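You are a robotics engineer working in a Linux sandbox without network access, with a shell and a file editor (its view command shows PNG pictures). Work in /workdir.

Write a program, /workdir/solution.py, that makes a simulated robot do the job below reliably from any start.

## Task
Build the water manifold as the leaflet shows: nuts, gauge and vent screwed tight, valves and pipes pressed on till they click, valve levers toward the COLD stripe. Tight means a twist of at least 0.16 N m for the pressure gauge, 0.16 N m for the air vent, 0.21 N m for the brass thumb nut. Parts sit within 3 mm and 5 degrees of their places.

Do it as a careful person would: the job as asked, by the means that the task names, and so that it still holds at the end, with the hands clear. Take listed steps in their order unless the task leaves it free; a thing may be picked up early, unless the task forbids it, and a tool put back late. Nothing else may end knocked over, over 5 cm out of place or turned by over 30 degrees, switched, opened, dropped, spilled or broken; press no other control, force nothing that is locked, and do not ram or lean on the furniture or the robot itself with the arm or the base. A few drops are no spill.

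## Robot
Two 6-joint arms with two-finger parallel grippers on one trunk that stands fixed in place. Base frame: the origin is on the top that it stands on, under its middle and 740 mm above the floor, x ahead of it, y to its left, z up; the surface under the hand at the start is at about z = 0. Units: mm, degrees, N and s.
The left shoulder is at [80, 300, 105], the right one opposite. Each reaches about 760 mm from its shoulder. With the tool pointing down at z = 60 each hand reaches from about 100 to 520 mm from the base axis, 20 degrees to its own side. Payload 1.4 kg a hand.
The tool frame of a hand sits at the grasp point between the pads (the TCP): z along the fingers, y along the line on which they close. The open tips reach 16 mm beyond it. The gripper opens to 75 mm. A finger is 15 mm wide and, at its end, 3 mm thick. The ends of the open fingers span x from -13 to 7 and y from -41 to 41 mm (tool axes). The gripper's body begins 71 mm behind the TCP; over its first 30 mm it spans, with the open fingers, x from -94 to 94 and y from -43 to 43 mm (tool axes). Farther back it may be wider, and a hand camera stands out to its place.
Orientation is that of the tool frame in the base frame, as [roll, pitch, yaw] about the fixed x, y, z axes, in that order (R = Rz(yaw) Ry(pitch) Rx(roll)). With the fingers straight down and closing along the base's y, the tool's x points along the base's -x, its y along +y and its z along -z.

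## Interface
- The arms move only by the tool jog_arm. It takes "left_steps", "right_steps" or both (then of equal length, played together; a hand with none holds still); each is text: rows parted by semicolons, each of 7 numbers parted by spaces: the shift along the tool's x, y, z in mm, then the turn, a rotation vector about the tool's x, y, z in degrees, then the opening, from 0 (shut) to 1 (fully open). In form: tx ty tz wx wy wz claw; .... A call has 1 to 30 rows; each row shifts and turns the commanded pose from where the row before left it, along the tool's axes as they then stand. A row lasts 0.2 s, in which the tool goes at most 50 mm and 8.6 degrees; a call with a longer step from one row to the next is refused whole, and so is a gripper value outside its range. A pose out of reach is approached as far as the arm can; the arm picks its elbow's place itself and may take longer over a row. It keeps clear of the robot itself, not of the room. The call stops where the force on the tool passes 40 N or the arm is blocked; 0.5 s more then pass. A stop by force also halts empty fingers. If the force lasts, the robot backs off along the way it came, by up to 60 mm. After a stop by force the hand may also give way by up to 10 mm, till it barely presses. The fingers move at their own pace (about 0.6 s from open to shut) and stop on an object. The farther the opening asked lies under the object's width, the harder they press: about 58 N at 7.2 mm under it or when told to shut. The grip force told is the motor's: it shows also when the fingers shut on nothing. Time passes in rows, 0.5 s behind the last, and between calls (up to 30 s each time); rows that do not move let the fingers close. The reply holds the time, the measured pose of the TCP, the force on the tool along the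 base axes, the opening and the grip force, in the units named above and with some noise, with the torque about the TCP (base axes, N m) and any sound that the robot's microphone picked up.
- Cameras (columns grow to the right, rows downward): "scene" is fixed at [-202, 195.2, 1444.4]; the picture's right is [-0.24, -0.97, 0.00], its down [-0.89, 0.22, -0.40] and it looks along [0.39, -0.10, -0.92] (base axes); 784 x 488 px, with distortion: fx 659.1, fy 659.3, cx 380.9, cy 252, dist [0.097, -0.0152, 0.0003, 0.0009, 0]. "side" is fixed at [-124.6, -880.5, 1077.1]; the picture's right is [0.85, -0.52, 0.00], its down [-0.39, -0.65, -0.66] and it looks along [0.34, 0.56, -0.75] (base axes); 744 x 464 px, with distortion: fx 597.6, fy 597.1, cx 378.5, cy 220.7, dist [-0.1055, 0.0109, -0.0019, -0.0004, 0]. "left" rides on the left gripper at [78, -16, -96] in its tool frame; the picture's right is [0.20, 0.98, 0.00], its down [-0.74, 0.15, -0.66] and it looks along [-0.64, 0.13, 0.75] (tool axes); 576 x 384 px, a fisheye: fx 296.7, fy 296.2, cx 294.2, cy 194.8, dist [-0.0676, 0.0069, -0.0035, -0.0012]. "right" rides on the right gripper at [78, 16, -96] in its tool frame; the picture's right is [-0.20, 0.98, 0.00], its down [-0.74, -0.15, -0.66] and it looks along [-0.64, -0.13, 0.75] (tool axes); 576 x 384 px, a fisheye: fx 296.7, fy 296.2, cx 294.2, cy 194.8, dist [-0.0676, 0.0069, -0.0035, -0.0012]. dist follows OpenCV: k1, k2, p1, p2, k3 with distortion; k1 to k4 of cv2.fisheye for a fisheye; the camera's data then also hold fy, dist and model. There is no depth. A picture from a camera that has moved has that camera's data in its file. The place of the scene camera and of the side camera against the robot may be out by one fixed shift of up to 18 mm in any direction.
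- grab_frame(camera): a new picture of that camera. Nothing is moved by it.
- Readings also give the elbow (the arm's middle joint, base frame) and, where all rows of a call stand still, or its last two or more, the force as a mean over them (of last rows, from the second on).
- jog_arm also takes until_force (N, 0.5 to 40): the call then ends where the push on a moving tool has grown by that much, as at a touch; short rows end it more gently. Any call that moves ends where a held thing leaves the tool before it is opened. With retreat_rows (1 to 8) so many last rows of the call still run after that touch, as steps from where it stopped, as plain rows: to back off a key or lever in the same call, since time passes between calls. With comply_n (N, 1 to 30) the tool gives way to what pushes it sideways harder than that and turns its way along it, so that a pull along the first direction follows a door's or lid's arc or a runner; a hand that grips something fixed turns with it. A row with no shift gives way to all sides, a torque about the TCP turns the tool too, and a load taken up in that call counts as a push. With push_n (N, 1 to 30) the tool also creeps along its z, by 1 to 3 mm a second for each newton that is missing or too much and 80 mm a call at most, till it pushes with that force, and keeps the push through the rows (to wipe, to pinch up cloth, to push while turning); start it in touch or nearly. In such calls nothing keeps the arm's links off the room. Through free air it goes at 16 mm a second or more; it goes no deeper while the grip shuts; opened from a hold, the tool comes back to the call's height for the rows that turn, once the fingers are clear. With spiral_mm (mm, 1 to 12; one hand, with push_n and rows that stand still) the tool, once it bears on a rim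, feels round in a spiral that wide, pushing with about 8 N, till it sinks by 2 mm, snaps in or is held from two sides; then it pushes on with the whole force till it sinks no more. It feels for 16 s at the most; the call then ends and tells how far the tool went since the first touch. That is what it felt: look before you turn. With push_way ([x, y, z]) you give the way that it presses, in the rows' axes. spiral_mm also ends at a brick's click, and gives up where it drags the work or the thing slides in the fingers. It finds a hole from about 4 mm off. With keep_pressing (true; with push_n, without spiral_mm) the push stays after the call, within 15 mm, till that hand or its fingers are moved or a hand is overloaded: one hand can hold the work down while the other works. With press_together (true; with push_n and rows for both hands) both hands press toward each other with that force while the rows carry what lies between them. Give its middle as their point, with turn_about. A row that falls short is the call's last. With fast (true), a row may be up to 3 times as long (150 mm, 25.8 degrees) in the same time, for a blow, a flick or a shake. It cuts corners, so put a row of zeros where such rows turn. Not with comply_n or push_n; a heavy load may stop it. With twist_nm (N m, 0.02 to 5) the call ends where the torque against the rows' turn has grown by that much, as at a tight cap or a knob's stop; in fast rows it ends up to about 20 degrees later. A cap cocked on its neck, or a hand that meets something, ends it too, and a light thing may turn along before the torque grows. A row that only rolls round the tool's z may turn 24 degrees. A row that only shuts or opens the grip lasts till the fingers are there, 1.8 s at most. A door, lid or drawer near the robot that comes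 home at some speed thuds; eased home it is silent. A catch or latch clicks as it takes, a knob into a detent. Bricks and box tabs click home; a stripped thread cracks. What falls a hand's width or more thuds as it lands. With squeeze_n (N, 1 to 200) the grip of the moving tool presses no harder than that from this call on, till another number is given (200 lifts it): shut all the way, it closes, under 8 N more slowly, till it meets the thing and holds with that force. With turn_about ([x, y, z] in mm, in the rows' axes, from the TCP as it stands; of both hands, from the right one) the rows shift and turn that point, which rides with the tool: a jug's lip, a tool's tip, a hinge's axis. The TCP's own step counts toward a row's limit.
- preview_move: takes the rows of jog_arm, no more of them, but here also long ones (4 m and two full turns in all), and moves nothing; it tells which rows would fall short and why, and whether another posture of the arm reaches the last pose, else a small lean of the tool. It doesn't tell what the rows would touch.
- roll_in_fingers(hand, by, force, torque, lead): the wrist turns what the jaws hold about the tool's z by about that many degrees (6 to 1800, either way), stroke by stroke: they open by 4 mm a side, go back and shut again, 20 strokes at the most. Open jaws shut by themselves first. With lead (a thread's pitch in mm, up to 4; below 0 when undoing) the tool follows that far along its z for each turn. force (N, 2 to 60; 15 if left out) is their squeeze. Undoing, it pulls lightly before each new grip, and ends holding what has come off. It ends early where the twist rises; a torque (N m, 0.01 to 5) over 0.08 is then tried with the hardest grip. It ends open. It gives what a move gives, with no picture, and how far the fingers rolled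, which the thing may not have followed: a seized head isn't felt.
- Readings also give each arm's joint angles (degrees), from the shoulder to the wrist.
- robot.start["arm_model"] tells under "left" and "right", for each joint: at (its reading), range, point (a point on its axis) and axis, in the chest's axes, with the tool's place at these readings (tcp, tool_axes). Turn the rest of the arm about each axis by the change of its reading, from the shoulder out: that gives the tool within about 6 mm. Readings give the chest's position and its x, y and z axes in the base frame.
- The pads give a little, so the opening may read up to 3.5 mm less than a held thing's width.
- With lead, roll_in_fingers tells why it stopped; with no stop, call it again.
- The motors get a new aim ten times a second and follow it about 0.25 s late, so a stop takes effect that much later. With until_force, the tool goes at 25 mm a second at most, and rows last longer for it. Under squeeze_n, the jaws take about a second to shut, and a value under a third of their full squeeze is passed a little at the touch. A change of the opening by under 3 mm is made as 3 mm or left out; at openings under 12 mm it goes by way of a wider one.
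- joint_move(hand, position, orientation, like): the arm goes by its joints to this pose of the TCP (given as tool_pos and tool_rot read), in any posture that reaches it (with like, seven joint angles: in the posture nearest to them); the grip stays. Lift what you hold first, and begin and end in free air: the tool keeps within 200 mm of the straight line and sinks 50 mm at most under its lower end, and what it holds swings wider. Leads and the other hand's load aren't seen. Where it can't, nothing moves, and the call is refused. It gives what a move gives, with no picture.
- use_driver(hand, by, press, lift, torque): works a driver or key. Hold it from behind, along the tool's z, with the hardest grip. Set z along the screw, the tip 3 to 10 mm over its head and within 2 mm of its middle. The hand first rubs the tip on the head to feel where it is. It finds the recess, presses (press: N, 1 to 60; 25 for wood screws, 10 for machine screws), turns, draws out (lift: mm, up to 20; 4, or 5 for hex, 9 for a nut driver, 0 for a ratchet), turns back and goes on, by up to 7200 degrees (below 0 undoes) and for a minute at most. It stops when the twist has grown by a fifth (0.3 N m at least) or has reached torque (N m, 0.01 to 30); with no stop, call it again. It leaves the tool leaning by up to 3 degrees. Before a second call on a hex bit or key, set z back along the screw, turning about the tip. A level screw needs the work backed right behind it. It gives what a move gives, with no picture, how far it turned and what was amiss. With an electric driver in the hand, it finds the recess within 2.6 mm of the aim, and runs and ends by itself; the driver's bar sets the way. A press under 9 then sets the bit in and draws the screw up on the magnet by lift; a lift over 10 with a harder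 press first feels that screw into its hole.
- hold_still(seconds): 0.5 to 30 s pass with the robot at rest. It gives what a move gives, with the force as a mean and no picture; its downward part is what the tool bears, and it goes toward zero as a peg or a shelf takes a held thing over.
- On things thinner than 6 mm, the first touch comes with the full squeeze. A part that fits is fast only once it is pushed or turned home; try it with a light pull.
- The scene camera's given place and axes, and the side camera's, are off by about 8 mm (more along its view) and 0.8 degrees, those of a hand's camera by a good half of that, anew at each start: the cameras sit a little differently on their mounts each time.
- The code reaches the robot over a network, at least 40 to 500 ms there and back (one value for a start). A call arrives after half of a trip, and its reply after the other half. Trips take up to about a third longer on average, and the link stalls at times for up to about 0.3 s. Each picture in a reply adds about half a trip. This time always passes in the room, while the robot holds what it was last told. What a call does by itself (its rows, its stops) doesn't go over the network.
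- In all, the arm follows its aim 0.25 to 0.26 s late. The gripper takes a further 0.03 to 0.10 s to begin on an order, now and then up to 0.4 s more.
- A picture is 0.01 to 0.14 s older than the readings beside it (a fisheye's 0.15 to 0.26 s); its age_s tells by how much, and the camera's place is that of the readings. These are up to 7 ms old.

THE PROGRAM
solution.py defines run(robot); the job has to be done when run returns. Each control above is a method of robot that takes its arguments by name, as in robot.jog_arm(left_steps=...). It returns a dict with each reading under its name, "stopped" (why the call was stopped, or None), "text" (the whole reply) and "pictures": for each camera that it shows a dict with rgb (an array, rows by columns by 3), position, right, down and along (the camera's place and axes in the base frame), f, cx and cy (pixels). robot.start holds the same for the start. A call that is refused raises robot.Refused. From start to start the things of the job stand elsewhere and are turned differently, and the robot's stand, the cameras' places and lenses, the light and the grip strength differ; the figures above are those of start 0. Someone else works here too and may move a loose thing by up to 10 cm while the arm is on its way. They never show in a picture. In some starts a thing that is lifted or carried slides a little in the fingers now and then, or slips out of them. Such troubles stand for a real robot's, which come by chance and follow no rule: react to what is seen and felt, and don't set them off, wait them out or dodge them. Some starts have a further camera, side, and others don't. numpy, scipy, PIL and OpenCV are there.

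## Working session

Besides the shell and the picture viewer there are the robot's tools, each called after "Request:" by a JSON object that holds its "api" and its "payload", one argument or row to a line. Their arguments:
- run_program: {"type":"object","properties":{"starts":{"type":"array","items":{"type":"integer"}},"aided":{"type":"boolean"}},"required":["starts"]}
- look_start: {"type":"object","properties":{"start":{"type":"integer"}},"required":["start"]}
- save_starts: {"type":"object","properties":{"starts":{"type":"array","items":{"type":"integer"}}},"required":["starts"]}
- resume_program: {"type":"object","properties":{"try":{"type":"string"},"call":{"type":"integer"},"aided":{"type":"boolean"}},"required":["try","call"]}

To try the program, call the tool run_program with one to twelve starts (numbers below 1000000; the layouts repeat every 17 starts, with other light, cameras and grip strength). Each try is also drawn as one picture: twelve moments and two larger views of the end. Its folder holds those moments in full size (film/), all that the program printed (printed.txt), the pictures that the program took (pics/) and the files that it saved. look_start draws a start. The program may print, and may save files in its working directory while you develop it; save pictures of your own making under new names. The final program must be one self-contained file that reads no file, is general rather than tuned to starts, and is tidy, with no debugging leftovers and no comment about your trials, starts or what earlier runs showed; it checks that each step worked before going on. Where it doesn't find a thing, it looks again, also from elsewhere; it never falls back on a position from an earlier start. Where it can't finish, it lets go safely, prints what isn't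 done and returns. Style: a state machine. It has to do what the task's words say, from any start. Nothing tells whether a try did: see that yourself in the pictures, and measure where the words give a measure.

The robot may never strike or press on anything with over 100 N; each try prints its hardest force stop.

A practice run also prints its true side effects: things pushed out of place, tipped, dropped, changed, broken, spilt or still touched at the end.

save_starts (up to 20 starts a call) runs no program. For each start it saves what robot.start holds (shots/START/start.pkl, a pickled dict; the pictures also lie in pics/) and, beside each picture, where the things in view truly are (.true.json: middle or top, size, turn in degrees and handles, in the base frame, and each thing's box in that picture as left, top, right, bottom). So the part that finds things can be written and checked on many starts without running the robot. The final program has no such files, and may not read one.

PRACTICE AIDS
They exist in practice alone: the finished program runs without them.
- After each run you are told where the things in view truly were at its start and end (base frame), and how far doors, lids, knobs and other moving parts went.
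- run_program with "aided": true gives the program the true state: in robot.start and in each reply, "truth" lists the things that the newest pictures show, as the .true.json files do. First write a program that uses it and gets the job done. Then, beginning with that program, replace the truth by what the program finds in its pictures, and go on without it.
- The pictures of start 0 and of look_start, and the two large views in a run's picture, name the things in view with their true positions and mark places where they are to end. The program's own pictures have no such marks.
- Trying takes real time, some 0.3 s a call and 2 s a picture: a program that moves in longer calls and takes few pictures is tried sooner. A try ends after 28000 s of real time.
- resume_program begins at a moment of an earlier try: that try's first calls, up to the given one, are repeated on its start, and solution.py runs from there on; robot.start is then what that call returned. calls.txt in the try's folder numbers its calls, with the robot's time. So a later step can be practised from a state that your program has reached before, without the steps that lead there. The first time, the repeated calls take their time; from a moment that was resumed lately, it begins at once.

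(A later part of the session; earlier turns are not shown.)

```bash
cd /workdir; ls; wc -l src/*
```

```text
build.py
dev
exp
off
old
pics
runs
shots
solution.py
src
start0
tools
v
   125 src/01_geometry.py
   125 src/02_arm.py
   346 src/03_vision.py
   241 src/04_parts.py
   179 src/05_terrain.py
   311 src/06_hand.py
   176 src/07_recognition.py
   331 src/08_bench.py
   209 src/09_planning.py
   220 src/10_skills.py
   236 src/11_joints.py
   348 src/12_machine.py
  2847 total
```

```bash
cd /workdir; cat src/01_geometry.py src/02_arm.py
```

```text
"""Builds the water manifold of the leaflet with two arms and their hand cameras.

Lengths are in mm and angles in degrees. A pose is a 4 x 4 matrix. World poses refer to the
table top; "read" poses are those that the robot reports and takes, which are a little off.
"""
import contextlib
import enum
import functools
import itertools
import time
from dataclasses import dataclass, field

import cv2
import numpy as np
from scipy.spatial import ConvexHull
from scipy.spatial.transform import Rotation

cv2.setNumThreads(1)


# ---------------------------------------------------------------------------------- geometry

UP = np.array([0.0, 0.0, 1.0])


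def norm(v):
    return np.linalg.norm(v, axis=-1)


def unit(v):
    v = np.asarray(v, float)
    return v / (norm(v)[..., None] + 1e-12)


def wrap(angle):
    return (angle + 180.0) % 360.0 - 180.0


def shift(x=0.0, y=0.0, z=0.0):
    T = np.zeros(np.broadcast(x, y, z).shape + (4, 4)) + np.eye(4)
    T[..., 0, 3], T[..., 1, 3], T[..., 2, 3] = x, y, z
    return T


def turn(axis, angle):
    """The pose turned about the x, y or z axis; an array of angles gives an array of poses."""
    i, j = {"x": (1, 2), "y": (2, 0), "z": (0, 1)}[axis]
    a = np.radians(angle)
    T = np.zeros(np.shape(a) + (4, 4)) + np.eye(4)
    T[..., i, i] = T[..., j, j] = np.cos(a)
    T[..., j, i] = np.sin(a)
    T[..., i, j] = -T[..., j, i]
    return T


def twist(x):
    """The pose of a shift x[:3] and a rotation vector x[3:]."""
    T = shift(*x[:3])
    T[:3, :3] = cv2.Rodrigues(np.radians(np.asarray(x[3:], float)))[0]
    return T


def untwist(T):
    return np.r_[T[:3, 3], Rotation.from_matrix(T[:3, :3]).as_rotvec(degrees=True)]


def inv(T):
    out = np.zeros_like(T) + np.eye(4)
    out[..., :3, :3] = np.swapaxes(T[..., :3, :3], -1, -2)
    out[..., :3, 3:] = -out[..., :3, :3] @ T[..., :3, 3:]
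    return out


def apply(T, points):
    """Points carried by a pose, or an array of points carried by each of many poses."""
    moved = np.asarray(points, float) @ np.swapaxes(T[..., :3, :3], -1, -2)
    return moved + (T[:3, 3] if T.ndim == 2 else T[..., None, :3, 3])


def gap(A, B):
    """Distance and angle between two poses."""
    d = untwist(inv(A) @ B)
    return norm(d[:3]), norm(d[3:])


def angle_between(a, b):
    return np.degrees(np.arccos(np.clip((unit(a) * unit(b)).sum(-1), -1.0, 1.0)))


def heading(v):
    return np.degrees(np.arctan2(v[..., 1], v[..., 0]))


def levelled(T):
    """The pose set flat on the table."""
    return shift(*T[:2, 3]) @ turn("z", heading(T[:3, 0]))


def turned_about(point, rotvec):
    """The world motion that turns things about a point."""
    return shift(*point) @ twist(np.r_[0, 0, 0, rotvec]) @ shift(*-np.asarray(point))


def swing(a, b):
    """The shortest rotation vector that takes direction a to direction b."""
    return unit(np.cross(a, b)) * angle_between(a, b)


def grid(*axes):
    return np.array(list(itertools.product(*axes)), float)


def ring(radius, z, count, centre=(0.0, 0.0), phase=0.0):
    a = np.radians(phase + np.arange(count) * 360.0 / count)
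    return np.c_[centre[0] + radius * np.cos(a), centre[1] + radius * np.sin(a), np.full(count, z)]


def thinned(points, spacing):
    """Some of the points, no two closer than the spacing, the outermost first."""
    points = points[np.argsort(-norm(points - points.mean(0)))]
    kept = []
    while len(points):
        kept.append(points[0])
        points = points[norm(points - points[0]) > spacing]
    return np.array(kept)


# -------------------------------------------------------------------------------- kinematics

SIDE = {"left": 1, "right": -1}
LIMITS = np.array([[-148, 173], [-88, 118], [2, 175], [-88, 88], [2, 178], [-118, 118]], float)
UPPER_ARM, FOREARM, FOREARM_BEND = 264.0, np.hypot(245, 60), np.degrees(np.arctan2(60, 245))
WRIST_LINK = 73.9
TOOL = np.array([44.0, 0.0, 166.3])
MAST = np.array([-15.0, 0.0])
HOME = np.array([0.0, 25.0, 75.0, 81.0, 90.0, 0.0])
LINK_MASSES = ((1, 1.3, (0, 0, 130)), (2, 1.0, (-50, 0, 130)), (3, 0.45, (0, 0, 50)),
               (4, 0.4, (0, 0, 20)), (5, 0.75, (5, 0, 75)))


def shoulder(side):
    return np.array([60.0, 300.0 * side, 105.0])


def link_frames(side, q):
    """The poses of the six links and of the tool."""
    q = np.moveaxis(np.asarray(q, float), -1, 0)
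    steps = (shift(*shoulder(side)) @ turn("z", -side * q[0]),
             shift(20) @ turn("y", q[1]),
             shift(z=UPPER_ARM) @ turn("y", q[2]),
             shift(-60, 0, 245) @ turn("y", q[3]),
             shift(z=WRIST_LINK) @ turn("x", -side * (q[4] - 90)),
             turn("z", -side * q[5]),
             shift(*TOOL))
    return list(itertools.accumulate(steps, np.matmul))


def forward(side, q):
    return link_frames(side, q)[-1]


def inverse(side, T):
    """The joint angles for tool poses; NaN where they are out of reach."""
    wrist = T[..., :3, 3] - T[..., :3, :3] @ TOOL - shoulder(side)
    azimuth = heading(wrist)
    R = turn("z", -azimuth) @ T
    lean = -np.degrees(np.arcsin(np.clip(R[..., 1, 2], -1, 1)))
    pitch = np.arctan2(R[..., 0, 2], R[..., 2, 2]) % (2 * np.pi)
    roll = heading((turn("x", -lean) @ turn("y", -np.degrees(pitch)) @ R)[..., 0])
    r = norm(wrist[..., :2]) - 20 - WRIST_LINK * np.sin(pitch)
    h = wrist[..., 2] - WRIST_LINK * np.cos(pitch)
    cosine = (r * r + h * h - UPPER_ARM ** 2 - FOREARM ** 2) / (2 * UPPER_ARM * FOREARM)
    bend = np.arccos(np.where(np.abs(cosine) <= 1, cosine, np.nan))
    q2 = np.degrees(np.arctan2(r, h)
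                    - np.arctan2(FOREARM * np.sin(bend), UPPER_ARM + FOREARM * np.cos(bend)))
    q3 = np.degrees(bend) + FOREARM_BEND
    return np.stack([-side * azimuth, q2, q3, np.degrees(pitch) - q2 - q3,
                     90 - side * lean, -side * roll], -1)


def margin(q):
    """How far the joints are from their nearest limit."""
    return np.nan_to_num(np.minimum(q - LIMITS[:, 0], LIMITS[:, 1] - q).min(-1), nan=-99.0)


def joint_axes(side, frames):
    signs = (-side, 1, 1, 1, -side, -side)
    return np.array([s * F[:3, k] for F, k, s in zip(frames, (2, 1, 1, 1, 0, 2), signs)])


def jacobian(side, q, point):
    """For each joint, how a point of the tool moves (m) and turns when that joint turns by 1 rad."""
    frames = link_frames(side, q)
    axes, pivots = joint_axes(side, frames), np.array([F[:3, 3] for F in frames[:6]])
    return np.c_[np.cross(axes, (apply(frames[6], point) - pivots) / 1000), axes]


def gravity_torque(side, q):
    frames = link_frames(side, q)
    axes, pivots = joint_axes(side, frames), np.array([F[:3, 3] for F in frames[:6]])
    torque = np.zeros(6)
    for link, mass, centre in LINK_MASSES:
        arm = (apply(frames[link], centre) - pivots)[:link + 1] / 1000
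        torque[:link + 1] += 9.81 * mass * (arm[:, 1] * -axes[:link + 1, 0]
                                            + arm[:, 0] * axes[:link + 1, 1])
    return torque


class Arm:
    """An arm as it truly is: its joints' zeros, its stand and its tool's length are a little off."""

    USUAL = np.array([-0.15, 0.25, -0.2, 0, -0.2, 0.15, 0, 0.8, 1.8, 0, -0.65, -1.4])
    SPREAD = np.array([0.35, 0.6, 0.45, 2.3, 0.8, 1.8, 1.5, 1.2, 1.5, 0.4, 0.55, 0.7])
    FLEX = np.array([0, 0.02, 0.13, 0, 0, 0])
    PLAY = np.array([0.13, 0, 0, 0.14, 0.14, 0.14])

    def __init__(self, side, errors=USUAL):
        self.side, self.tip = side, shift(z=errors[11])
        self.zeros = errors[:6] + self.sag(HOME, 0.0)
        tilt = turned_about(shoulder(side), np.r_[errors[9:11], 0])
        astray = tilt @ forward(side, HOME + self.zeros) @ self.tip - forward(side, HOME)
        self.stand = shift(*(errors[6:9] * [1, side, 1] - astray[:3, 3])) @ tilt
        self.offsets, self.wariness = errors[:6], 0.0

    def sag(self, q, slack):
        """How far the links lie from their motors; slack is the first joint's, from -1 to 1."""
        torque = gravity_torque(self.side, q)
        return self.FLEX * torque + self.PLAY * np.r_[slack, np.tanh(torque[1:] / 0.1)]

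    def frames(self, q):
        """World poses of the links and the tool for many joint readings, good for planning."""
        return [self.stand @ F for F in link_frames(self.side, q + self.zeros)]

    def solve(self, T):
        """Joint readings for many world poses of the tool, good for planning."""
        return inverse(self.side, inv(self.stand) @ T @ inv(self.tip)) - self.zeros

    def room(self, q):
        """How far the joints are from their nearest limit, or the wrist from meeting the forearm."""
        return np.fmin(margin(q), 92.5 - self.offsets[3] - 0.1 * q[..., 1] - q[..., 3])

    def reach(self, T):
        return self.room(self.solve(T))

    def tool(self, q, slack=0.0):
        return self.stand @ forward(self.side, q + self.offsets + self.sag(q, slack)) @ self.tip

    def exact(self, T, slack=0.0):
        q = self.solve(T)
        return q + self.zeros - self.offsets - self.sag(q, slack)
```

```bash
cd /workdir; cat src/06_hand.py
```

```text
# ------------------------------------------------------------------------------------- hands

FULL_OPENING = 75
FRICTION_LEAD = np.array([0.25, 0.49, 0.52, 0.38, 0.36, 0.39])
DOWNWARD = np.array([1.0, 1.0, 1.0, -1.0, 1.0, 1.0])
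STIFFNESS = np.radians([80.0, 80.0, 80.0, 10.0, 10.0, 10.0])
MOST_DROOP = np.array([0.8, 1.4, 1.8, 1.8, 1.2, 1.0])
RUN_UP = np.array([6.0, 4.0, 2.7, 1.3, 0.5, 0.0])


class Setback(Exception):
    """A step did not come off; the state machine looks again and starts that part anew."""


class Astray(Setback):
    """The plate is not where it was."""


class Hand:
    """One arm with its gripper and camera."""

    def __init__(self, robot, name):
        self.robot, self.name, self.side = robot, name, SIDE[name]
        self.arm, self.opening, self.slack = Arm(self.side), FULL_OPENING, 0.0
        self.reply, self.rested, self.clicks, self.calibrated = robot.start, True, 0, False
        self.aim, self.adrift = self.read_pose(), False
        self.q = inverse(self.side, self.aim)
        self.carry(0.0, np.zeros(3))
        picture = robot.start["pictures"][name]
        self.mount, self.tone = inv(self.aim) @ given_pose(picture), wood_tone([picture["rgb"]])
        self.lens = View(picture, self.mount, self.tone)
        self.blind = self.lens.mask([(gripper_solids(FULL_OPENING), np.eye(4))], 6).astype(np.uint8)

    def reading(self, what):
        return self.reply[f"{self.name}_{what}"]

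    def read_pose(self):
        T = shift(*self.reading("tool_pos"))
        T[:3, :3] = Rotation.from_euler("xyz", self.reading("tool_rot"), degrees=True).as_matrix()
        return T

    @property
    def tool(self):
        return self.arm.tool(self.q, self.slack)

    @property
    def width(self):
        return float(self.reading("grip_width"))

    def carry(self, weight, centre):
        """Allows from now on for a weight that hangs at a point of the tool."""
        self.weight, self.centre, self.droop, self.strain = weight, centre, np.zeros(6), np.zeros(6)

    def strain_for(self, q, force, point):
        """How far the soft joints' aims must lie beyond them to exert a force at a point of the tool."""
        return jacobian(self.side, q + self.arm.zeros, point)[:, :3] @ force / STIFFNESS

    def allowance(self, q):
        return self.droop + self.strain_for(q, UP * self.weight, self.centre)

    def note(self, reply):
        self.reply = reply
        q = inverse(self.side, self.read_pose())
        moved, self.q = q - self.q, q
        self.slack = float(np.clip(self.slack - moved[0] / Arm.PLAY[0], -1, 1))
        heard = reply["text"].partition("heard:")[2].partition("\n")[0]
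        self.clicks += "snap" in heard or "click" in heard

    def rows(self, poses):
        """The text that takes the commanded pose through these read poses."""
        steps = [np.r_[untwist(inv(A) @ B), self.opening / FULL_OPENING]
                 for A, B in itertools.pairwise([self.aim, *poses])]
        return "; ".join(" ".join(f"{value:.4f}" for value in step) for step in steps)

    def play(self, poses, rest=False, **options):
        """Runs through read poses, and tells why that stopped early, if it did."""
        poses, self.rested = np.array([*poses, *[poses[-1]] * 2 * rest]), False
        for some in (poses[first:first + 30] for first in range(0, len(poses), 30)):
            steps = {f"{self.name}_steps": self.rows(some)}
            try:
                if self.huddled(some) and "fall short" in self.robot.preview_move(**steps)["text"]:
                    self.arm.wariness += 4
                    raise Setback(f"the {self.name} arm would meet the robot")
                reply = self.robot.jog_arm(**steps, **options)
            except self.robot.Refused as refusal:
                raise Setback(f"a move of the {self.name} arm was refused") from refusal
            self.aim = some[-1]
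            self.note(reply)
            if reply["stopped"]:
                self.aim, self.strain, self.adrift = self.read_pose(), np.zeros(6), False
                return reply["stopped"]
            if "out of reach" in reply["text"]:
                self.anchor()
                return "it is out of reach"
        self.rested = rest
        return None

    def huddled(self, poses):
        """Whether the tool moves close to the robot's own body."""
        places = poses[:, :3, 3]
        near = min(norm(places - shoulder(self.side)).min(), norm(places[:, :2] - MAST).min() + 50) < 230
        return near and max(gap(self.aim, poses[-1])) > 3

    def anchor(self):
        """Makes sure of the commanded pose again, which the robot has changed on its own."""
        self.aim, self.strain, self.adrift = self.read_pose(), np.zeros(6), True
        with contextlib.suppress(self.robot.Refused):
            self.note(self.robot.joint_move(hand=self.name, position=self.reading("tool_pos"),
                                            orientation=self.reading("tool_rot"), like=self.reading("joint angles")))
            self.adrift = False

    def set_opening(self, opening):
        self.opening = opening
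        self.play([self.aim])

    def paced(self, q, speeds):
        """Read poses along a close-set joint path, one a row, at speeds in mm a row."""
        T = forward(self.side, q)
        step = inv(T[:-1]) @ T[1:]
        turns = np.degrees(Rotation.from_matrix(step[:, :3, :3]).magnitude())
        along = np.r_[0, np.cumsum(np.maximum(norm(step[:, :3, 3]), 4.6 * turns) + 1e-6)]
        limits = np.broadcast_to(speeds, len(q)).astype(float)
        limits[[0, -1]] = 10.0
        speeds = np.sqrt((limits ** 2 + 36 * np.abs(along[:, None] - along)).min(1))
        rows = np.r_[0, np.cumsum(np.diff(along) / speeds[1:])]
        marks = np.linspace(0, rows[-1], int(rows[-1]) + 2)[1:]
        return list(forward(self.side, np.stack([np.interp(marks, rows, joint) for joint in q.T], 1)))

    def follow(self, waypoints, roomy):
        """Moves along a joint path, fast where the given test finds room and slowly elsewhere."""
        way = np.sign(waypoints[-1] - next(
            (q for q in waypoints[::-1] if travel_cost(q, waypoints[-1]) > 1), waypoints[-1]))
        q = close_set([inverse(self.side, self.aim), *waypoints[1:-1],
                       waypoints[-1] + way * FRICTION_LEAD + self.allowance(waypoints[-1])])
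        self.strain = np.zeros(6)
        stopped = self.play(self.paced(q, np.where(roomy(q), 80.0, 24.0)), rest=True, fast=True)
        short = travel_cost(self.q, waypoints[-1]) > 45
        if not stopped and (short or self.adrift):
            self.anchor()
        if stopped or short:
            raise Setback(f"the {self.name} arm did not get there: {stopped or 'it fell short'}")

    def joints_for(self, goal, slack):
        wanted = self.arm.exact(goal, slack)
        if self.arm.room(wanted) < 0:
            raise Setback(f"the {self.name} arm does not reach")
        return wanted

    def steer(self, aims, **options):
        """Runs through joint aims, one a row, with rows put in between where they lie too far apart."""
        aims = np.clip(aims, LIMITS[:, 0] + 0.3, LIMITS[:, 1] - 0.3)
        rows, before = [], inverse(self.side, self.aim)
        for q in aims:
            distance, angle = gap(forward(self.side, before), forward(self.side, q))
            count = int(max(distance / 42, angle / 8.2) / (2.5 if options.get("fast") else 1)) + 1
            rows += list(np.linspace(before, q, count + 1)[1:])
            before = q
        return self.play(list(forward(self.side, np.array(rows))), **options)

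    def glide(self, goal, mm=8.0, **options):
        """Takes the tool straight to a world pose, so many mm a row, and tells why it stopped early."""
        wanted = self.joints_for(goal, self.slack)
        change, held = wanted - self.q, inverse(self.side, self.aim) - self.strain
        lead, still = np.sign(change) * FRICTION_LEAD + self.allowance(wanted), self.q + self.allowance(wanted)
        moving, self.strain = np.abs(change) > 0.25, np.zeros(6)
        held = np.clip(held, still - FRICTION_LEAD, still + FRICTION_LEAD)
        start, end = (forward(self.side, np.where(moving, q + lead, held)) for q in (self.q, wanted))
        move = untwist(inv(start) @ end)
        count = int(max(norm(move[:3]) / mm, norm(move[3:]) / 4)) + 1
        poses = np.array([start @ twist(move * k / count) for k in range(1, count + 1)])
        return self.steer(inverse(self.side, poses), **options)

    def exert(self, forces, point, **options):
        """Bears on what the tool touches with these forces, one a row, without turning."""
        base = inverse(self.side, self.aim) - self.strain
        strains = np.array([self.strain_for(self.q, force, point) for force in forces])
        self.strain = strains[-1]
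        return self.steer(base + strains, **options)

    def relax(self):
        """Lets the joints' aims come to where the joints are, so that nothing springs on opening."""
        self.strain = np.zeros(6)
        self.steer(np.linspace(inverse(self.side, self.aim), self.q, 3)[1:])

    def sweep(self, tools, push=0.0, **options):
        """Lets the fingers come to their opening, then runs through world poses, pushing down."""
        q = np.array([self.joints_for(T, 0.0) for T in tools])
        aims = q + np.sign(np.gradient(q, axis=0)) * FRICTION_LEAD + self.droop
        aims += [self.strain_for(posture, -UP * push, np.zeros(3)) for posture in q]
        self.strain = np.zeros(6)
        return self.steer([inverse(self.side, self.aim), *aims[1:], q[-1] + self.droop], **options)

    def settle(self, goal, within=1.2, tries=3):
        """Comes to a pose with a slow run-up of all joints, which friction upsets least."""
        wanted = self.joints_for(goal, -1.0)
        for _ in range(tries):
            path = wanted + self.allowance(wanted) + DOWNWARD * FRICTION_LEAD * (1 - RUN_UP[:, None])
            path = np.clip(path, LIMITS[:, 0] + 0.3, LIMITS[:, 1] - 0.3)
            lead_in = self.paced(close_set([inverse(self.side, self.aim), path[0]]), 30.0)
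            if self.play(lead_in + list(forward(self.side, path))):
                raise Setback(f"the {self.name} hand met something")
            miss = self.tool[:3, 3] - goal[:3, 3]
            if norm(miss * [1, 1, 0.4]) < within:
                break
            learnt = np.array([0.3, 0.6, 0.6, 0.6, 0.4, 0.4]) * (wanted - self.q)
            self.droop = np.clip(self.droop + learnt, -MOST_DROOP, MOST_DROOP)
        return miss

    def picture(self):
        if not self.rested:
            self.play([self.aim])
        return self.robot.grab_frame(camera=self.name)["pictures"][self.name]

    def view_of(self, picture, q, slack):
        tool = self.arm.tool(q, slack)
        view = View(picture, tool @ self.mount, self.tone)
        view.cover = [(gripper_solids(round(self.width)), tool), *arm_bodies(self.side, q)[:2]]
        return view

    def coverage(self, q, points):
        """For each of many postures, how well the camera makes out parts at these points."""
        cameras = self.arm.frames(q)[-1] @ self.mount
        uv = self.lens.pixel(apply(inv(cameras), points))
        shows = self.lens.inside(uv, 20) & (sample(self.blind, uv) == 0)
        return shows * sight_value(cameras[:, None, :3, 3], points)

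    def find_mount(self, pictures):
        """Places the camera on the hand by the open fingers, which stand still in its pictures."""
        self.tone = wood_tone([p["rgb"] for p in pictures])
        steady = np.mean([p["rgb"] for p in pictures], 0).astype(np.uint8)
        view = View({**pictures[0], "rgb": steady}, self.mount, self.tone)
        light = np.log(steady[..., 1] + 4.0)
        dark = sigmoid((np.percentile(light[200:300, 120:460], 30) + 0.3 - light) / 0.08)
        view.set_colours(np.eye(7)[WOOD] * (1 - dark[..., None]) + np.eye(7)[BLACK] * dark[..., None])
        fingers = fit(view, gripper_solids(FULL_OPENING), np.eye(4), belief(np.eye(4), 4, 0.5),
                      reaches=(20, 12, 8, 5, 3, 2, 2))
        if fingers.score > 0.6:
            self.mount = inv(fingers.pose) @ self.mount
        return fingers.score > 0.6


class Calibration:
    """A Kalman filter over the errors of both arms and the plate's place, fed with plate views."""

    def __init__(self, hands, plate):
        self.hands = hands
        self.state = np.r_[Arm.USUAL, Arm.USUAL, plate[:2, 3], heading(plate[:3, 0])]
        self.covariance = np.diag(np.r_[Arm.SPREAD, Arm.SPREAD, 50, 50, 10] ** 2)

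    @staticmethod
    def plate_of(state):
        return shift(*state[24:26]) @ turn("z", state[26])

    @property
    def plate(self):
        return self.plate_of(self.state)

    def loosen(self, mm, degrees, plate=None):
        """Allows for the plate having been moved."""
        self.covariance[24:, 24:] += np.diag([mm, mm, degrees]) ** 2
        if plate is not None:
            self.state[24:] = np.r_[plate[:2, 3], heading(plate[:3, 0])]

    def update(self, hand, q, slack, view, found):
        first = 12 * self.hands.index(hand)
        used = np.r_[first:first + 12, 24:27]
        measured = inv(view.pose) @ found.pose

        def miss(state):
            camera = Arm(hand.side, state[first:first + 12]).tool(q, slack) @ hand.mount
            return untwist(inv(self.plate_of(state)) @ camera @ measured)

        lever = np.eye(6)
        lever[:3, 3:] = np.radians(np.cross(inv(measured)[:3, 3], np.eye(3)).T)
        noise = (np.linalg.inv(found.information + np.eye(6) * 1e-4)
                 + lever @ np.diag([0.45] * 3 + [0.13] * 3) ** 2 @ lever.T)
        state, steps = self.state, np.eye(27)
        for _ in range(3):
            error, J = miss(state), np.zeros((6, 27))
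            J[:, used] = np.stack([(miss(state + 0.01 * steps[k]) - error) * 100 for k in used], 1)
            spread = J @ self.covariance @ J.T + noise
            surprise = error + J @ (self.state - state)
            if surprise @ np.linalg.solve(spread, surprise) > 40:
                self.loosen(3, 1)
                spread = J @ self.covariance @ J.T + noise
            gain = self.covariance @ J.T @ np.linalg.inv(spread)
            state = self.state - gain @ surprise
        if surprise @ np.linalg.solve(spread, surprise) > 100:
            return False
        self.state, self.covariance = state, self.covariance - gain @ spread @ gain.T
        for k, each in enumerate(self.hands):
            each.arm = Arm(each.side, state[12 * k:12 * k + 12])
        return True


def sight_value(eye, points):
    """How well parts at these points of the table can be made out from a camera's place."""
    distance = norm(points - eye)
    return np.clip((eye[..., 2] / distance - 0.45) / 0.3, 0, 1) * np.clip((620 - distance) / 220, 0, 1)


def viewpoints(arm, target, distance):
    """Postures whose camera sees a point between the fingertips, and how steeply each looks down."""
    yaw, tilt, way = grid(range(-180, 180, 15), (0, 12, 24, 36, 50, 65), range(-90, 91, 30)).T
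    outward = heading(np.asarray(target) - shoulder(arm.side))
    T = turn("z", outward + way) @ turn("y", 180 - tilt) @ turn("z", yaw)
    sight = T[:, :3, :3] @ unit([-0.43, 0.1 * arm.side, 0.9])
    T[:, :3, 3] = target - sight * distance - T[:, :3, :3] @ [78, -16 * arm.side, -96]
    return arm.solve(T), angle_between(sight, -UP)
```

```bash
cd /workdir; cat src/08_bench.py
```

```text
# --------------------------------------------------------------------- what is on the table

CHART_STEP = 4
CHART = np.dstack([map_places()[::CHART_STEP, ::CHART_STEP], np.zeros(np.array(MAP_SHAPE) // CHART_STEP)])
OWN_SPACE = (CHART[..., 0] < 440) & (np.abs(CHART[..., 1]) < 390)
SURE = 0.45
LOOK_NOISE = np.diag([0.8, 0.8, 0.8, 0.4, 0.4, 0.4]) ** 2


def merged(*estimates):
    """The pose and the information that several pairs of pose and information come to."""
    base = estimates[0][0]
    total = sum(information for _, information in estimates)
    pull = sum(information @ untwist(inv(base) @ T) for T, information in estimates)
    return base @ twist(np.linalg.solve(total + 1e-3 * np.eye(6), pull)), total


@dataclass(eq=False)
class Part:
    """A loose part, and what the looks since it last moved have told about its pose.

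    Where the last look had it sunk into the table, it is the arm that is off by as much.
    """
    kind: Kind
    pose: np.ndarray
    quality: float = 0.0
    hole: tuple = None
    failures: int = 0
    sunk: float = 0.0
    handled: bool = False
    information: np.ndarray = field(default_factory=lambda: np.zeros((6, 6)))

    @property
    def centre(self):
        return apply(self.pose, self.kind.middle)

    @property
    def body(self):
        return self.kind.solids, self.pose

    def askew(self, skew):
        """The pose to which fingers that come a little askew, by this rotation vector, turn the part."""
        pose = turned_about(self.centre, skew) @ self.pose
        lowest = [apply(T, self.kind.hull)[:, 2].min() for T in (self.pose, pose)]
        return shift(z=0.6 * (lowest[0] - lowest[1])) @ pose

    def move(self, pose, quality):
        self.pose, self.quality, self.sunk, self.information = pose, quality, 0.0, np.zeros((6, 6))

    def turn_by(self, symmetry):
        """Describes the same place of the part in another of its equal frames."""
        R = np.kron(np.eye(2), symmetry[:3, :3])
        R[:3, 3:] = np.radians(np.cross(symmetry[:3, 3], symmetry[:3, :3].T).T)
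        self.pose, self.information = self.pose @ symmetry, R.T @ self.information @ R

    def turn_toward(self, pose, frames):
        self.turn_by(min(frames, key=lambda S: gap(self.pose @ S, pose)[1]))

    def update(self, sighting):
        kind, pose, told = self.kind, sighting.pose, sighting.fit.information
        estimates = [(pose, told @ np.linalg.inv(np.eye(6) + LOOK_NOISE @ told) + belief(pose, 30, 15))]
        distance, angle = gap(self.pose, pose)
        if distance < 7 and angle < 14:
            estimates.append((self.pose, 0.3 * self.information))
        else:
            self.quality = 0.0
        pose, self.information = merged(*estimates)
        rest, level = kind.resting(pose)
        if level:
            pose = merged((pose, self.information), (rest, belief(rest, (1e3, 1e3, 1.5), (0.3, 0.3, 1e3))))[0]
        self.sunk = max(0.0, -apply(pose, kind.hull)[:, 2].min())
        self.pose, self.quality = shift(z=self.sunk) @ pose, max(self.quality, sighting.quality)

    def clashes_with(self, other):
        """Whether this part and another one, or a sighting, claim the same room."""
        if CLAMP in (self.kind, other.kind) and NUT in (self.kind, other.kind):
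            return False
        mine = apply(self.pose, self.kind.middle + 0.6 * (self.kind.hull - self.kind.middle))
        theirs = apply(other.pose, other.kind.middle + 0.6 * (other.kind.hull - other.kind.middle))
        return norm(mine[:, None] - theirs).min() < 5


@dataclass(frozen=True)
class Joint:
    """How a part goes onto its seat. Heights are those of its foot above the seat.

    Out of line it first touches at the height entry; within the radius play it slips on. Led to the
    height probe, it is felt to be on if it gets below the height caught. A part that is laid is
    pushed by its bias along the plate's x, so that clamps stay off the coloured bands of the bars.
    """
    way: str
    entry: float
    probe: float
    caught: float
    play: float
    torque: float = 0.0
    turns: float = 0.0
    bias: float = 0.0


@dataclass(eq=False)
class Step:
    """One part of the leaflet. It is placed once the part is on its seat, and done once it is fast."""
    panel: int
    kind: Kind
    seat: np.ndarray
    joint: Joint
    carrier: "Step" = None
    placed: bool = False
    fast: bool = False
    done: bool = False
    failures: int = 0
    fastenings: int = 0
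    turned: float = 0.0

    @property
    def rise(self):
        """How high the part still stands above its seat, by the turns that it has had."""
        return 0.0 if self.fast else 1.3 * max(self.joint.turns - self.turned / 360, 0.0)

    def solids(self):
        return [solid.placed(self.seat) for solid in self.kind.solids]


def leaflet():
    rows, ends = ((RED, BAR_Y), (BLUE, -BAR_Y)), (-SADDLE_X, SADDLE_X)
    bars = {colour: Step(2, BARS[colour], shift(0, y, 13.7), Joint("lay", 27, 11, 19.5, 2.0, bias=0.6))
            for colour, y in rows}
    clamps = [Step(3, CLAMP, shift(x, 0, 41.8), Joint("lay", 25, 11, 16.5, 1.3, bias=2.5 * np.sign(x))) for x in ends]
    nuts = [Step(4, NUT, shift(x, 0, 53.8), Joint("screw", 13, 4, 8.2, 1.3, 0.21, 5.6)) for x in ends]
    nipple = Joint("screw", 11.5, 1, 8.6, 1.8, 0.16, 3.4)
    fittings = [Step(5, kind, shift(NIPPLE_X, y, 48), nipple, bars[colour])
                for kind, (colour, y) in zip((VENT, GAUGE), rows)]
    valves = [Step(6 + (colour == BLUE), VALVES[colour], shift(x, y, 48), Joint("press", 19.5, 7, 13.5, 2.5),
                   bars[colour]) for colour, y in rows for x in STUB_XS]
    pipes = [Step(8, PIPES[valve.kind.solids[1].colour], shift(z=35) @ valve.seat, Joint("press", 21, 8, 13.5, 1.5),
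                  valve) for valve in valves]
    return [*bars.values(), *clamps, *nuts, *fittings, *valves, *pipes]


class Chart:
    """Where the table has been seen to be bare, where it is blocked, and where a look may be worthwhile."""

    def __init__(self):
        self.seen, self.wood, self.ridges = np.zeros((3, *CHART.shape[:2]))
        self.stood_on = np.zeros(CHART.shape[:2], bool)
        self.interest = 1.0 * in_workspace(CHART)

    def note(self, view, bodies, weight=1.0):
        uv = view.project(CHART)
        shows = view.inside(uv, 8) & (sample(view.mask(bodies + view.cover, 5).astype(np.uint8), uv) == 0)
        trust = weight * shows * (unit(view.eye - CHART)[..., 2] - 0.35).clip(0)
        mm = view.focal[0] / max(view.eye[2], 250)
        light = np.log(cv2.GaussianBlur(view.rgb[..., 1].astype(np.float32), (0, 0), 1.8 * mm) + 4)
        grooves = cv2.morphologyEx(light, cv2.MORPH_BLACKHAT, square(2 * round(7 * mm) + 1))
        self.seen += trust
        self.wood += trust * (view.colours(uv)[..., WOOD] > 0.5)
        self.ridges += trust * sample(cv2.GaussianBlur(np.minimum(grooves, 0.4), (0, 0), 5.5 * mm), uv)
        self.interest *= 1 - 0.9 * shows * sight_value(view.eye, CHART)

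    def mark(self, bodies):
        """Notes that what hides the table here is no wall, and forgets what has been taken for the table."""
        fresh = (grown(height_map(bodies), 20)[::CHART_STEP, ::CHART_STEP] > 0) & ~self.stood_on
        self.seen[fresh] = self.wood[fresh] = self.ridges[fresh] = 0
        self.stood_on |= fresh

    def bare(self):
        known = self.stood_on | (self.seen > 0)
        return known & (self.wood >= 0.6 * self.seen) & (self.ridges <= 0.07 * self.seen)

    def blocked(self):
        """The leaflet, the walls and any other wide stretch that is not seen to be table."""
        other = (~OWN_SPACE & ~self.stood_on & (self.wood <= 0.6 * self.seen)).astype(np.uint8)
        return cv2.morphologyEx(cv2.morphologyEx(other, cv2.MORPH_CLOSE, square(3)), cv2.MORPH_OPEN, square(7)) > 0

    def walls(self):
        """Heights of what blocks the table. They rise away from the robot, as a leaning leaflet does."""
        blocked = self.blocked()
        total = np.cumsum(blocked, 0)
        run = total - np.maximum.accumulate(np.where(blocked, 0, total), 0)
        heights = np.where(blocked, 40 + 1.7 * run * CHART_STEP * CELL, 0)
        return np.kron(heights, np.ones((CHART_STEP, CHART_STEP))).astype(np.float32)

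    def wonder(self, place, radius):
        """Makes a look round a place worthwhile."""
        self.interest = np.maximum(self.interest, np.exp(-norm(CHART[..., :2] - place[:2]) / radius))


class Bench:
    """The plate with what has been built on it, the rack and the loose parts."""

    def __init__(self):
        self.plate, self.rack, self.loose, self.steps = None, None, [], leaflet()
        self.chart, self.dropped, self.mishaps = Chart(), set(), []

    def assembly(self, without=()):
        """The solids of the plate and of all that is on it, in the plate's frame."""
        return PLATE.solids + [solid for step in self.steps if step.placed and step not in without
                               for solid in step.solids]

    def built(self, without=()):
        return [] if self.plate is None else [(self.assembly(without), self.plate)]

    def bodies(self, without=()):
        rack = [] if self.rack is None else [(RACK_WOOD, self.rack)]
        return self.built(without) + rack + [part.body for part in self.loose if part not in without]

    def heights(self, without=()):
        """The height map of all but some loose parts or a step."""
        return np.maximum(height_map(self.bodies(without)), self.chart.walls())

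    def parts(self, kind):
        return [part for part in self.loose if part.kind is kind]

    def lacking(self, kind, quality=0.0):
        """How many more parts of a kind are needed than have been seen that well."""
        return (sum(step.kind is kind and not step.placed for step in self.steps)
                - sum(part.quality >= quality for part in self.parts(kind)))

    def lose(self, part):
        self.loose.remove(part)
        self.chart.wonder(part.centre, 110)

    def drop(self, kind, place):
        self.dropped.add(kind)
        self.chart.wonder(place, 130)

    def on_plate(self, part):
        return (np.abs(apply(inv(self.plate), part.centre)[:2]) < (185, 95)).all()

    def absorb(self, view, reach):
        """Brings the known parts within reach of a view up to date, adds new ones, and returns both."""
        self.dropped = {kind for kind in self.dropped if self.lacking(kind, SURE) > 0}
        evidence = Evidence(view)
        if self.dropped or any(self.on_plate(part) and not part.hole for part in self.loose):
            evidence.explain(self.built())
        else:
            evidence.hide(view.mask(self.built(), 3))
        seen, doubted = self.find_rack(evidence, reach), {}
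        for part in sorted((part for part in self.loose if not part.hole), key=lambda part: -part.kind.radius):
            if self.on_plate(part):
                evidence.show(view.mask([part.body], 2))
            sighting = Sighting(evidence, part.kind, Fit(part.pose, None))
            if sighting.visible > 0.3 and norm(part.centre - view.eye) < reach + part.kind.radius:
                sighting = examine(evidence, part.kind, part.pose, self.bodies([part]))
                if not sighting.sure or part.kind is CLAMP and norm(sighting.centre - part.centre) > 7:
                    doubted[part] = sighting
                    continue
                part.update(sighting)
                seen.append(part)
            evidence.hide(view.mask([part.body], 3))
        others = self.built() + [part.body for part in seen]
        needed = [step.kind for step in self.steps if not step.placed]
        pipes = [kind for kind in PIPES.values() if kind in self.dropped or kind in (part.kind for part in doubted)]
        for kinds in (BARS.values(), SMALL_KINDS + pipes):
            for sighting in recognise(evidence, [kind for kind in kinds if kind in needed], others, reach):
                seen += self.admit(sighting, doubted)
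        for part, sighting in doubted.items():
            if part in self.loose and part not in seen:
                if sighting.refuted:
                    self.lose(part)
                elif sighting.clear and sighting.quality > 0.6 * part.quality:
                    part.update(sighting)
                    seen.append(part)
        self.chart.mark(self.bodies([part for part in self.loose if part.quality < SURE and not part.hole]))
        self.chart.note(view, self.bodies())
        return [part for part in seen if part in self.loose]

    def admit(self, sighting, doubted):
        """Takes in a newly recognised part, unless one that has been seen better is in its place."""
        rivals = [part for part in self.loose if part.clashes_with(sighting)]
        if any(part.quality > 1.2 * sighting.quality and not (part in doubted and doubted[part].refuted)
               for part in rivals):
            return []
        if any(step.placed and Part(step.kind, self.plate @ step.seat).clashes_with(sighting) for step in self.steps):
            return []
        part = next((part for part in rivals if part.kind is sighting.kind), Part(sighting.kind, sighting.pose))
        self.loose = [other for other in self.loose if other not in rivals] + [part]
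        before = part.pose
        part.move(sighting.pose, 0.0)
        part.update(sighting)
        if part.handled:
            part.turn_toward(before, part.kind.likenesses)
        return [part]

    def find_top(self, part):
        """Settles which side is the top of a clamp, nut or pipe, which look the same either way up.

        A clamp that is found on its edge has tipped off its nearest neighbour, with its top away from that.
        """
        top, ways = part.pose[:3, 2], [other.centre - part.centre for other in self.loose if other is not part]
        tipped = part.kind is CLAMP and not part.handled and abs(top[2]) < 0.5 and ways
        if part.kind in (CLAMP, NUT, *PIPES.values()) and (top @ min(ways, key=norm) > 0 if tipped else top[2] < -0.5):
            part.turn_by(part.kind.over)

    def find_rack(self, evidence, reach):
        """Places the rack by the pipes that are still in it, and returns these if they are seen."""
        racked = [part for part in self.loose if part.hole]
        holes = RACK_HOLES if self.rack is None else tuple(sorted(part.hole for part in racked))
        if not holes:
            return []
        kind, view, sighting = rack_kind(holes), evidence.view, None
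        others = self.built() + [part.body for part in self.loose if not part.hole]
        if self.rack is not None:
            sighting = Sighting(evidence, kind, Fit(self.rack, None))
            if sighting.visible > 0.4 and norm(self.rack[:3, 3] - view.eye) < reach + 80:
                prior = belief(self.rack, (15, 15, 2), (0.5, 0.5, 2))
                sighting = Sighting(evidence, kind, fit(view, kind.solids, self.rack, prior, others, (10, 6, 3, 2)))
            elif racked[0].quality > 0:
                evidence.hide(view.mask([part.body for part in racked], 4))
                return []
        if sighting is None or sighting.fit.count == 0 or sighting.share < 0.2:
            if sighting is not None and sighting.fit.count and sighting.refuted and racked[0].quality > 0:
                self.chart.wonder(self.rack[:3, 3], 110)
                for part in racked:
                    part.quality = 0.0
            sighting = next((found for found in recognise(evidence, [kind], others, reach + 80)
                             if found.visible > 0.9), None)
        if sighting is None or not sighting.clear:
            return []
        if self.rack is None:
            racked = [Part(PIPES[hole[0]], sighting.pose, hole=hole) for hole in holes]
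            self.loose += racked
        self.rack = shift(z=sighting.pose[2, 3]) @ levelled(sighting.pose)
        for part in racked:
            part.move(self.rack @ shift(*part.hole[1:], 8), max(sighting.quality, SURE))
        evidence.hide(view.mask([part.body for part in racked], 3))
        return racked
```

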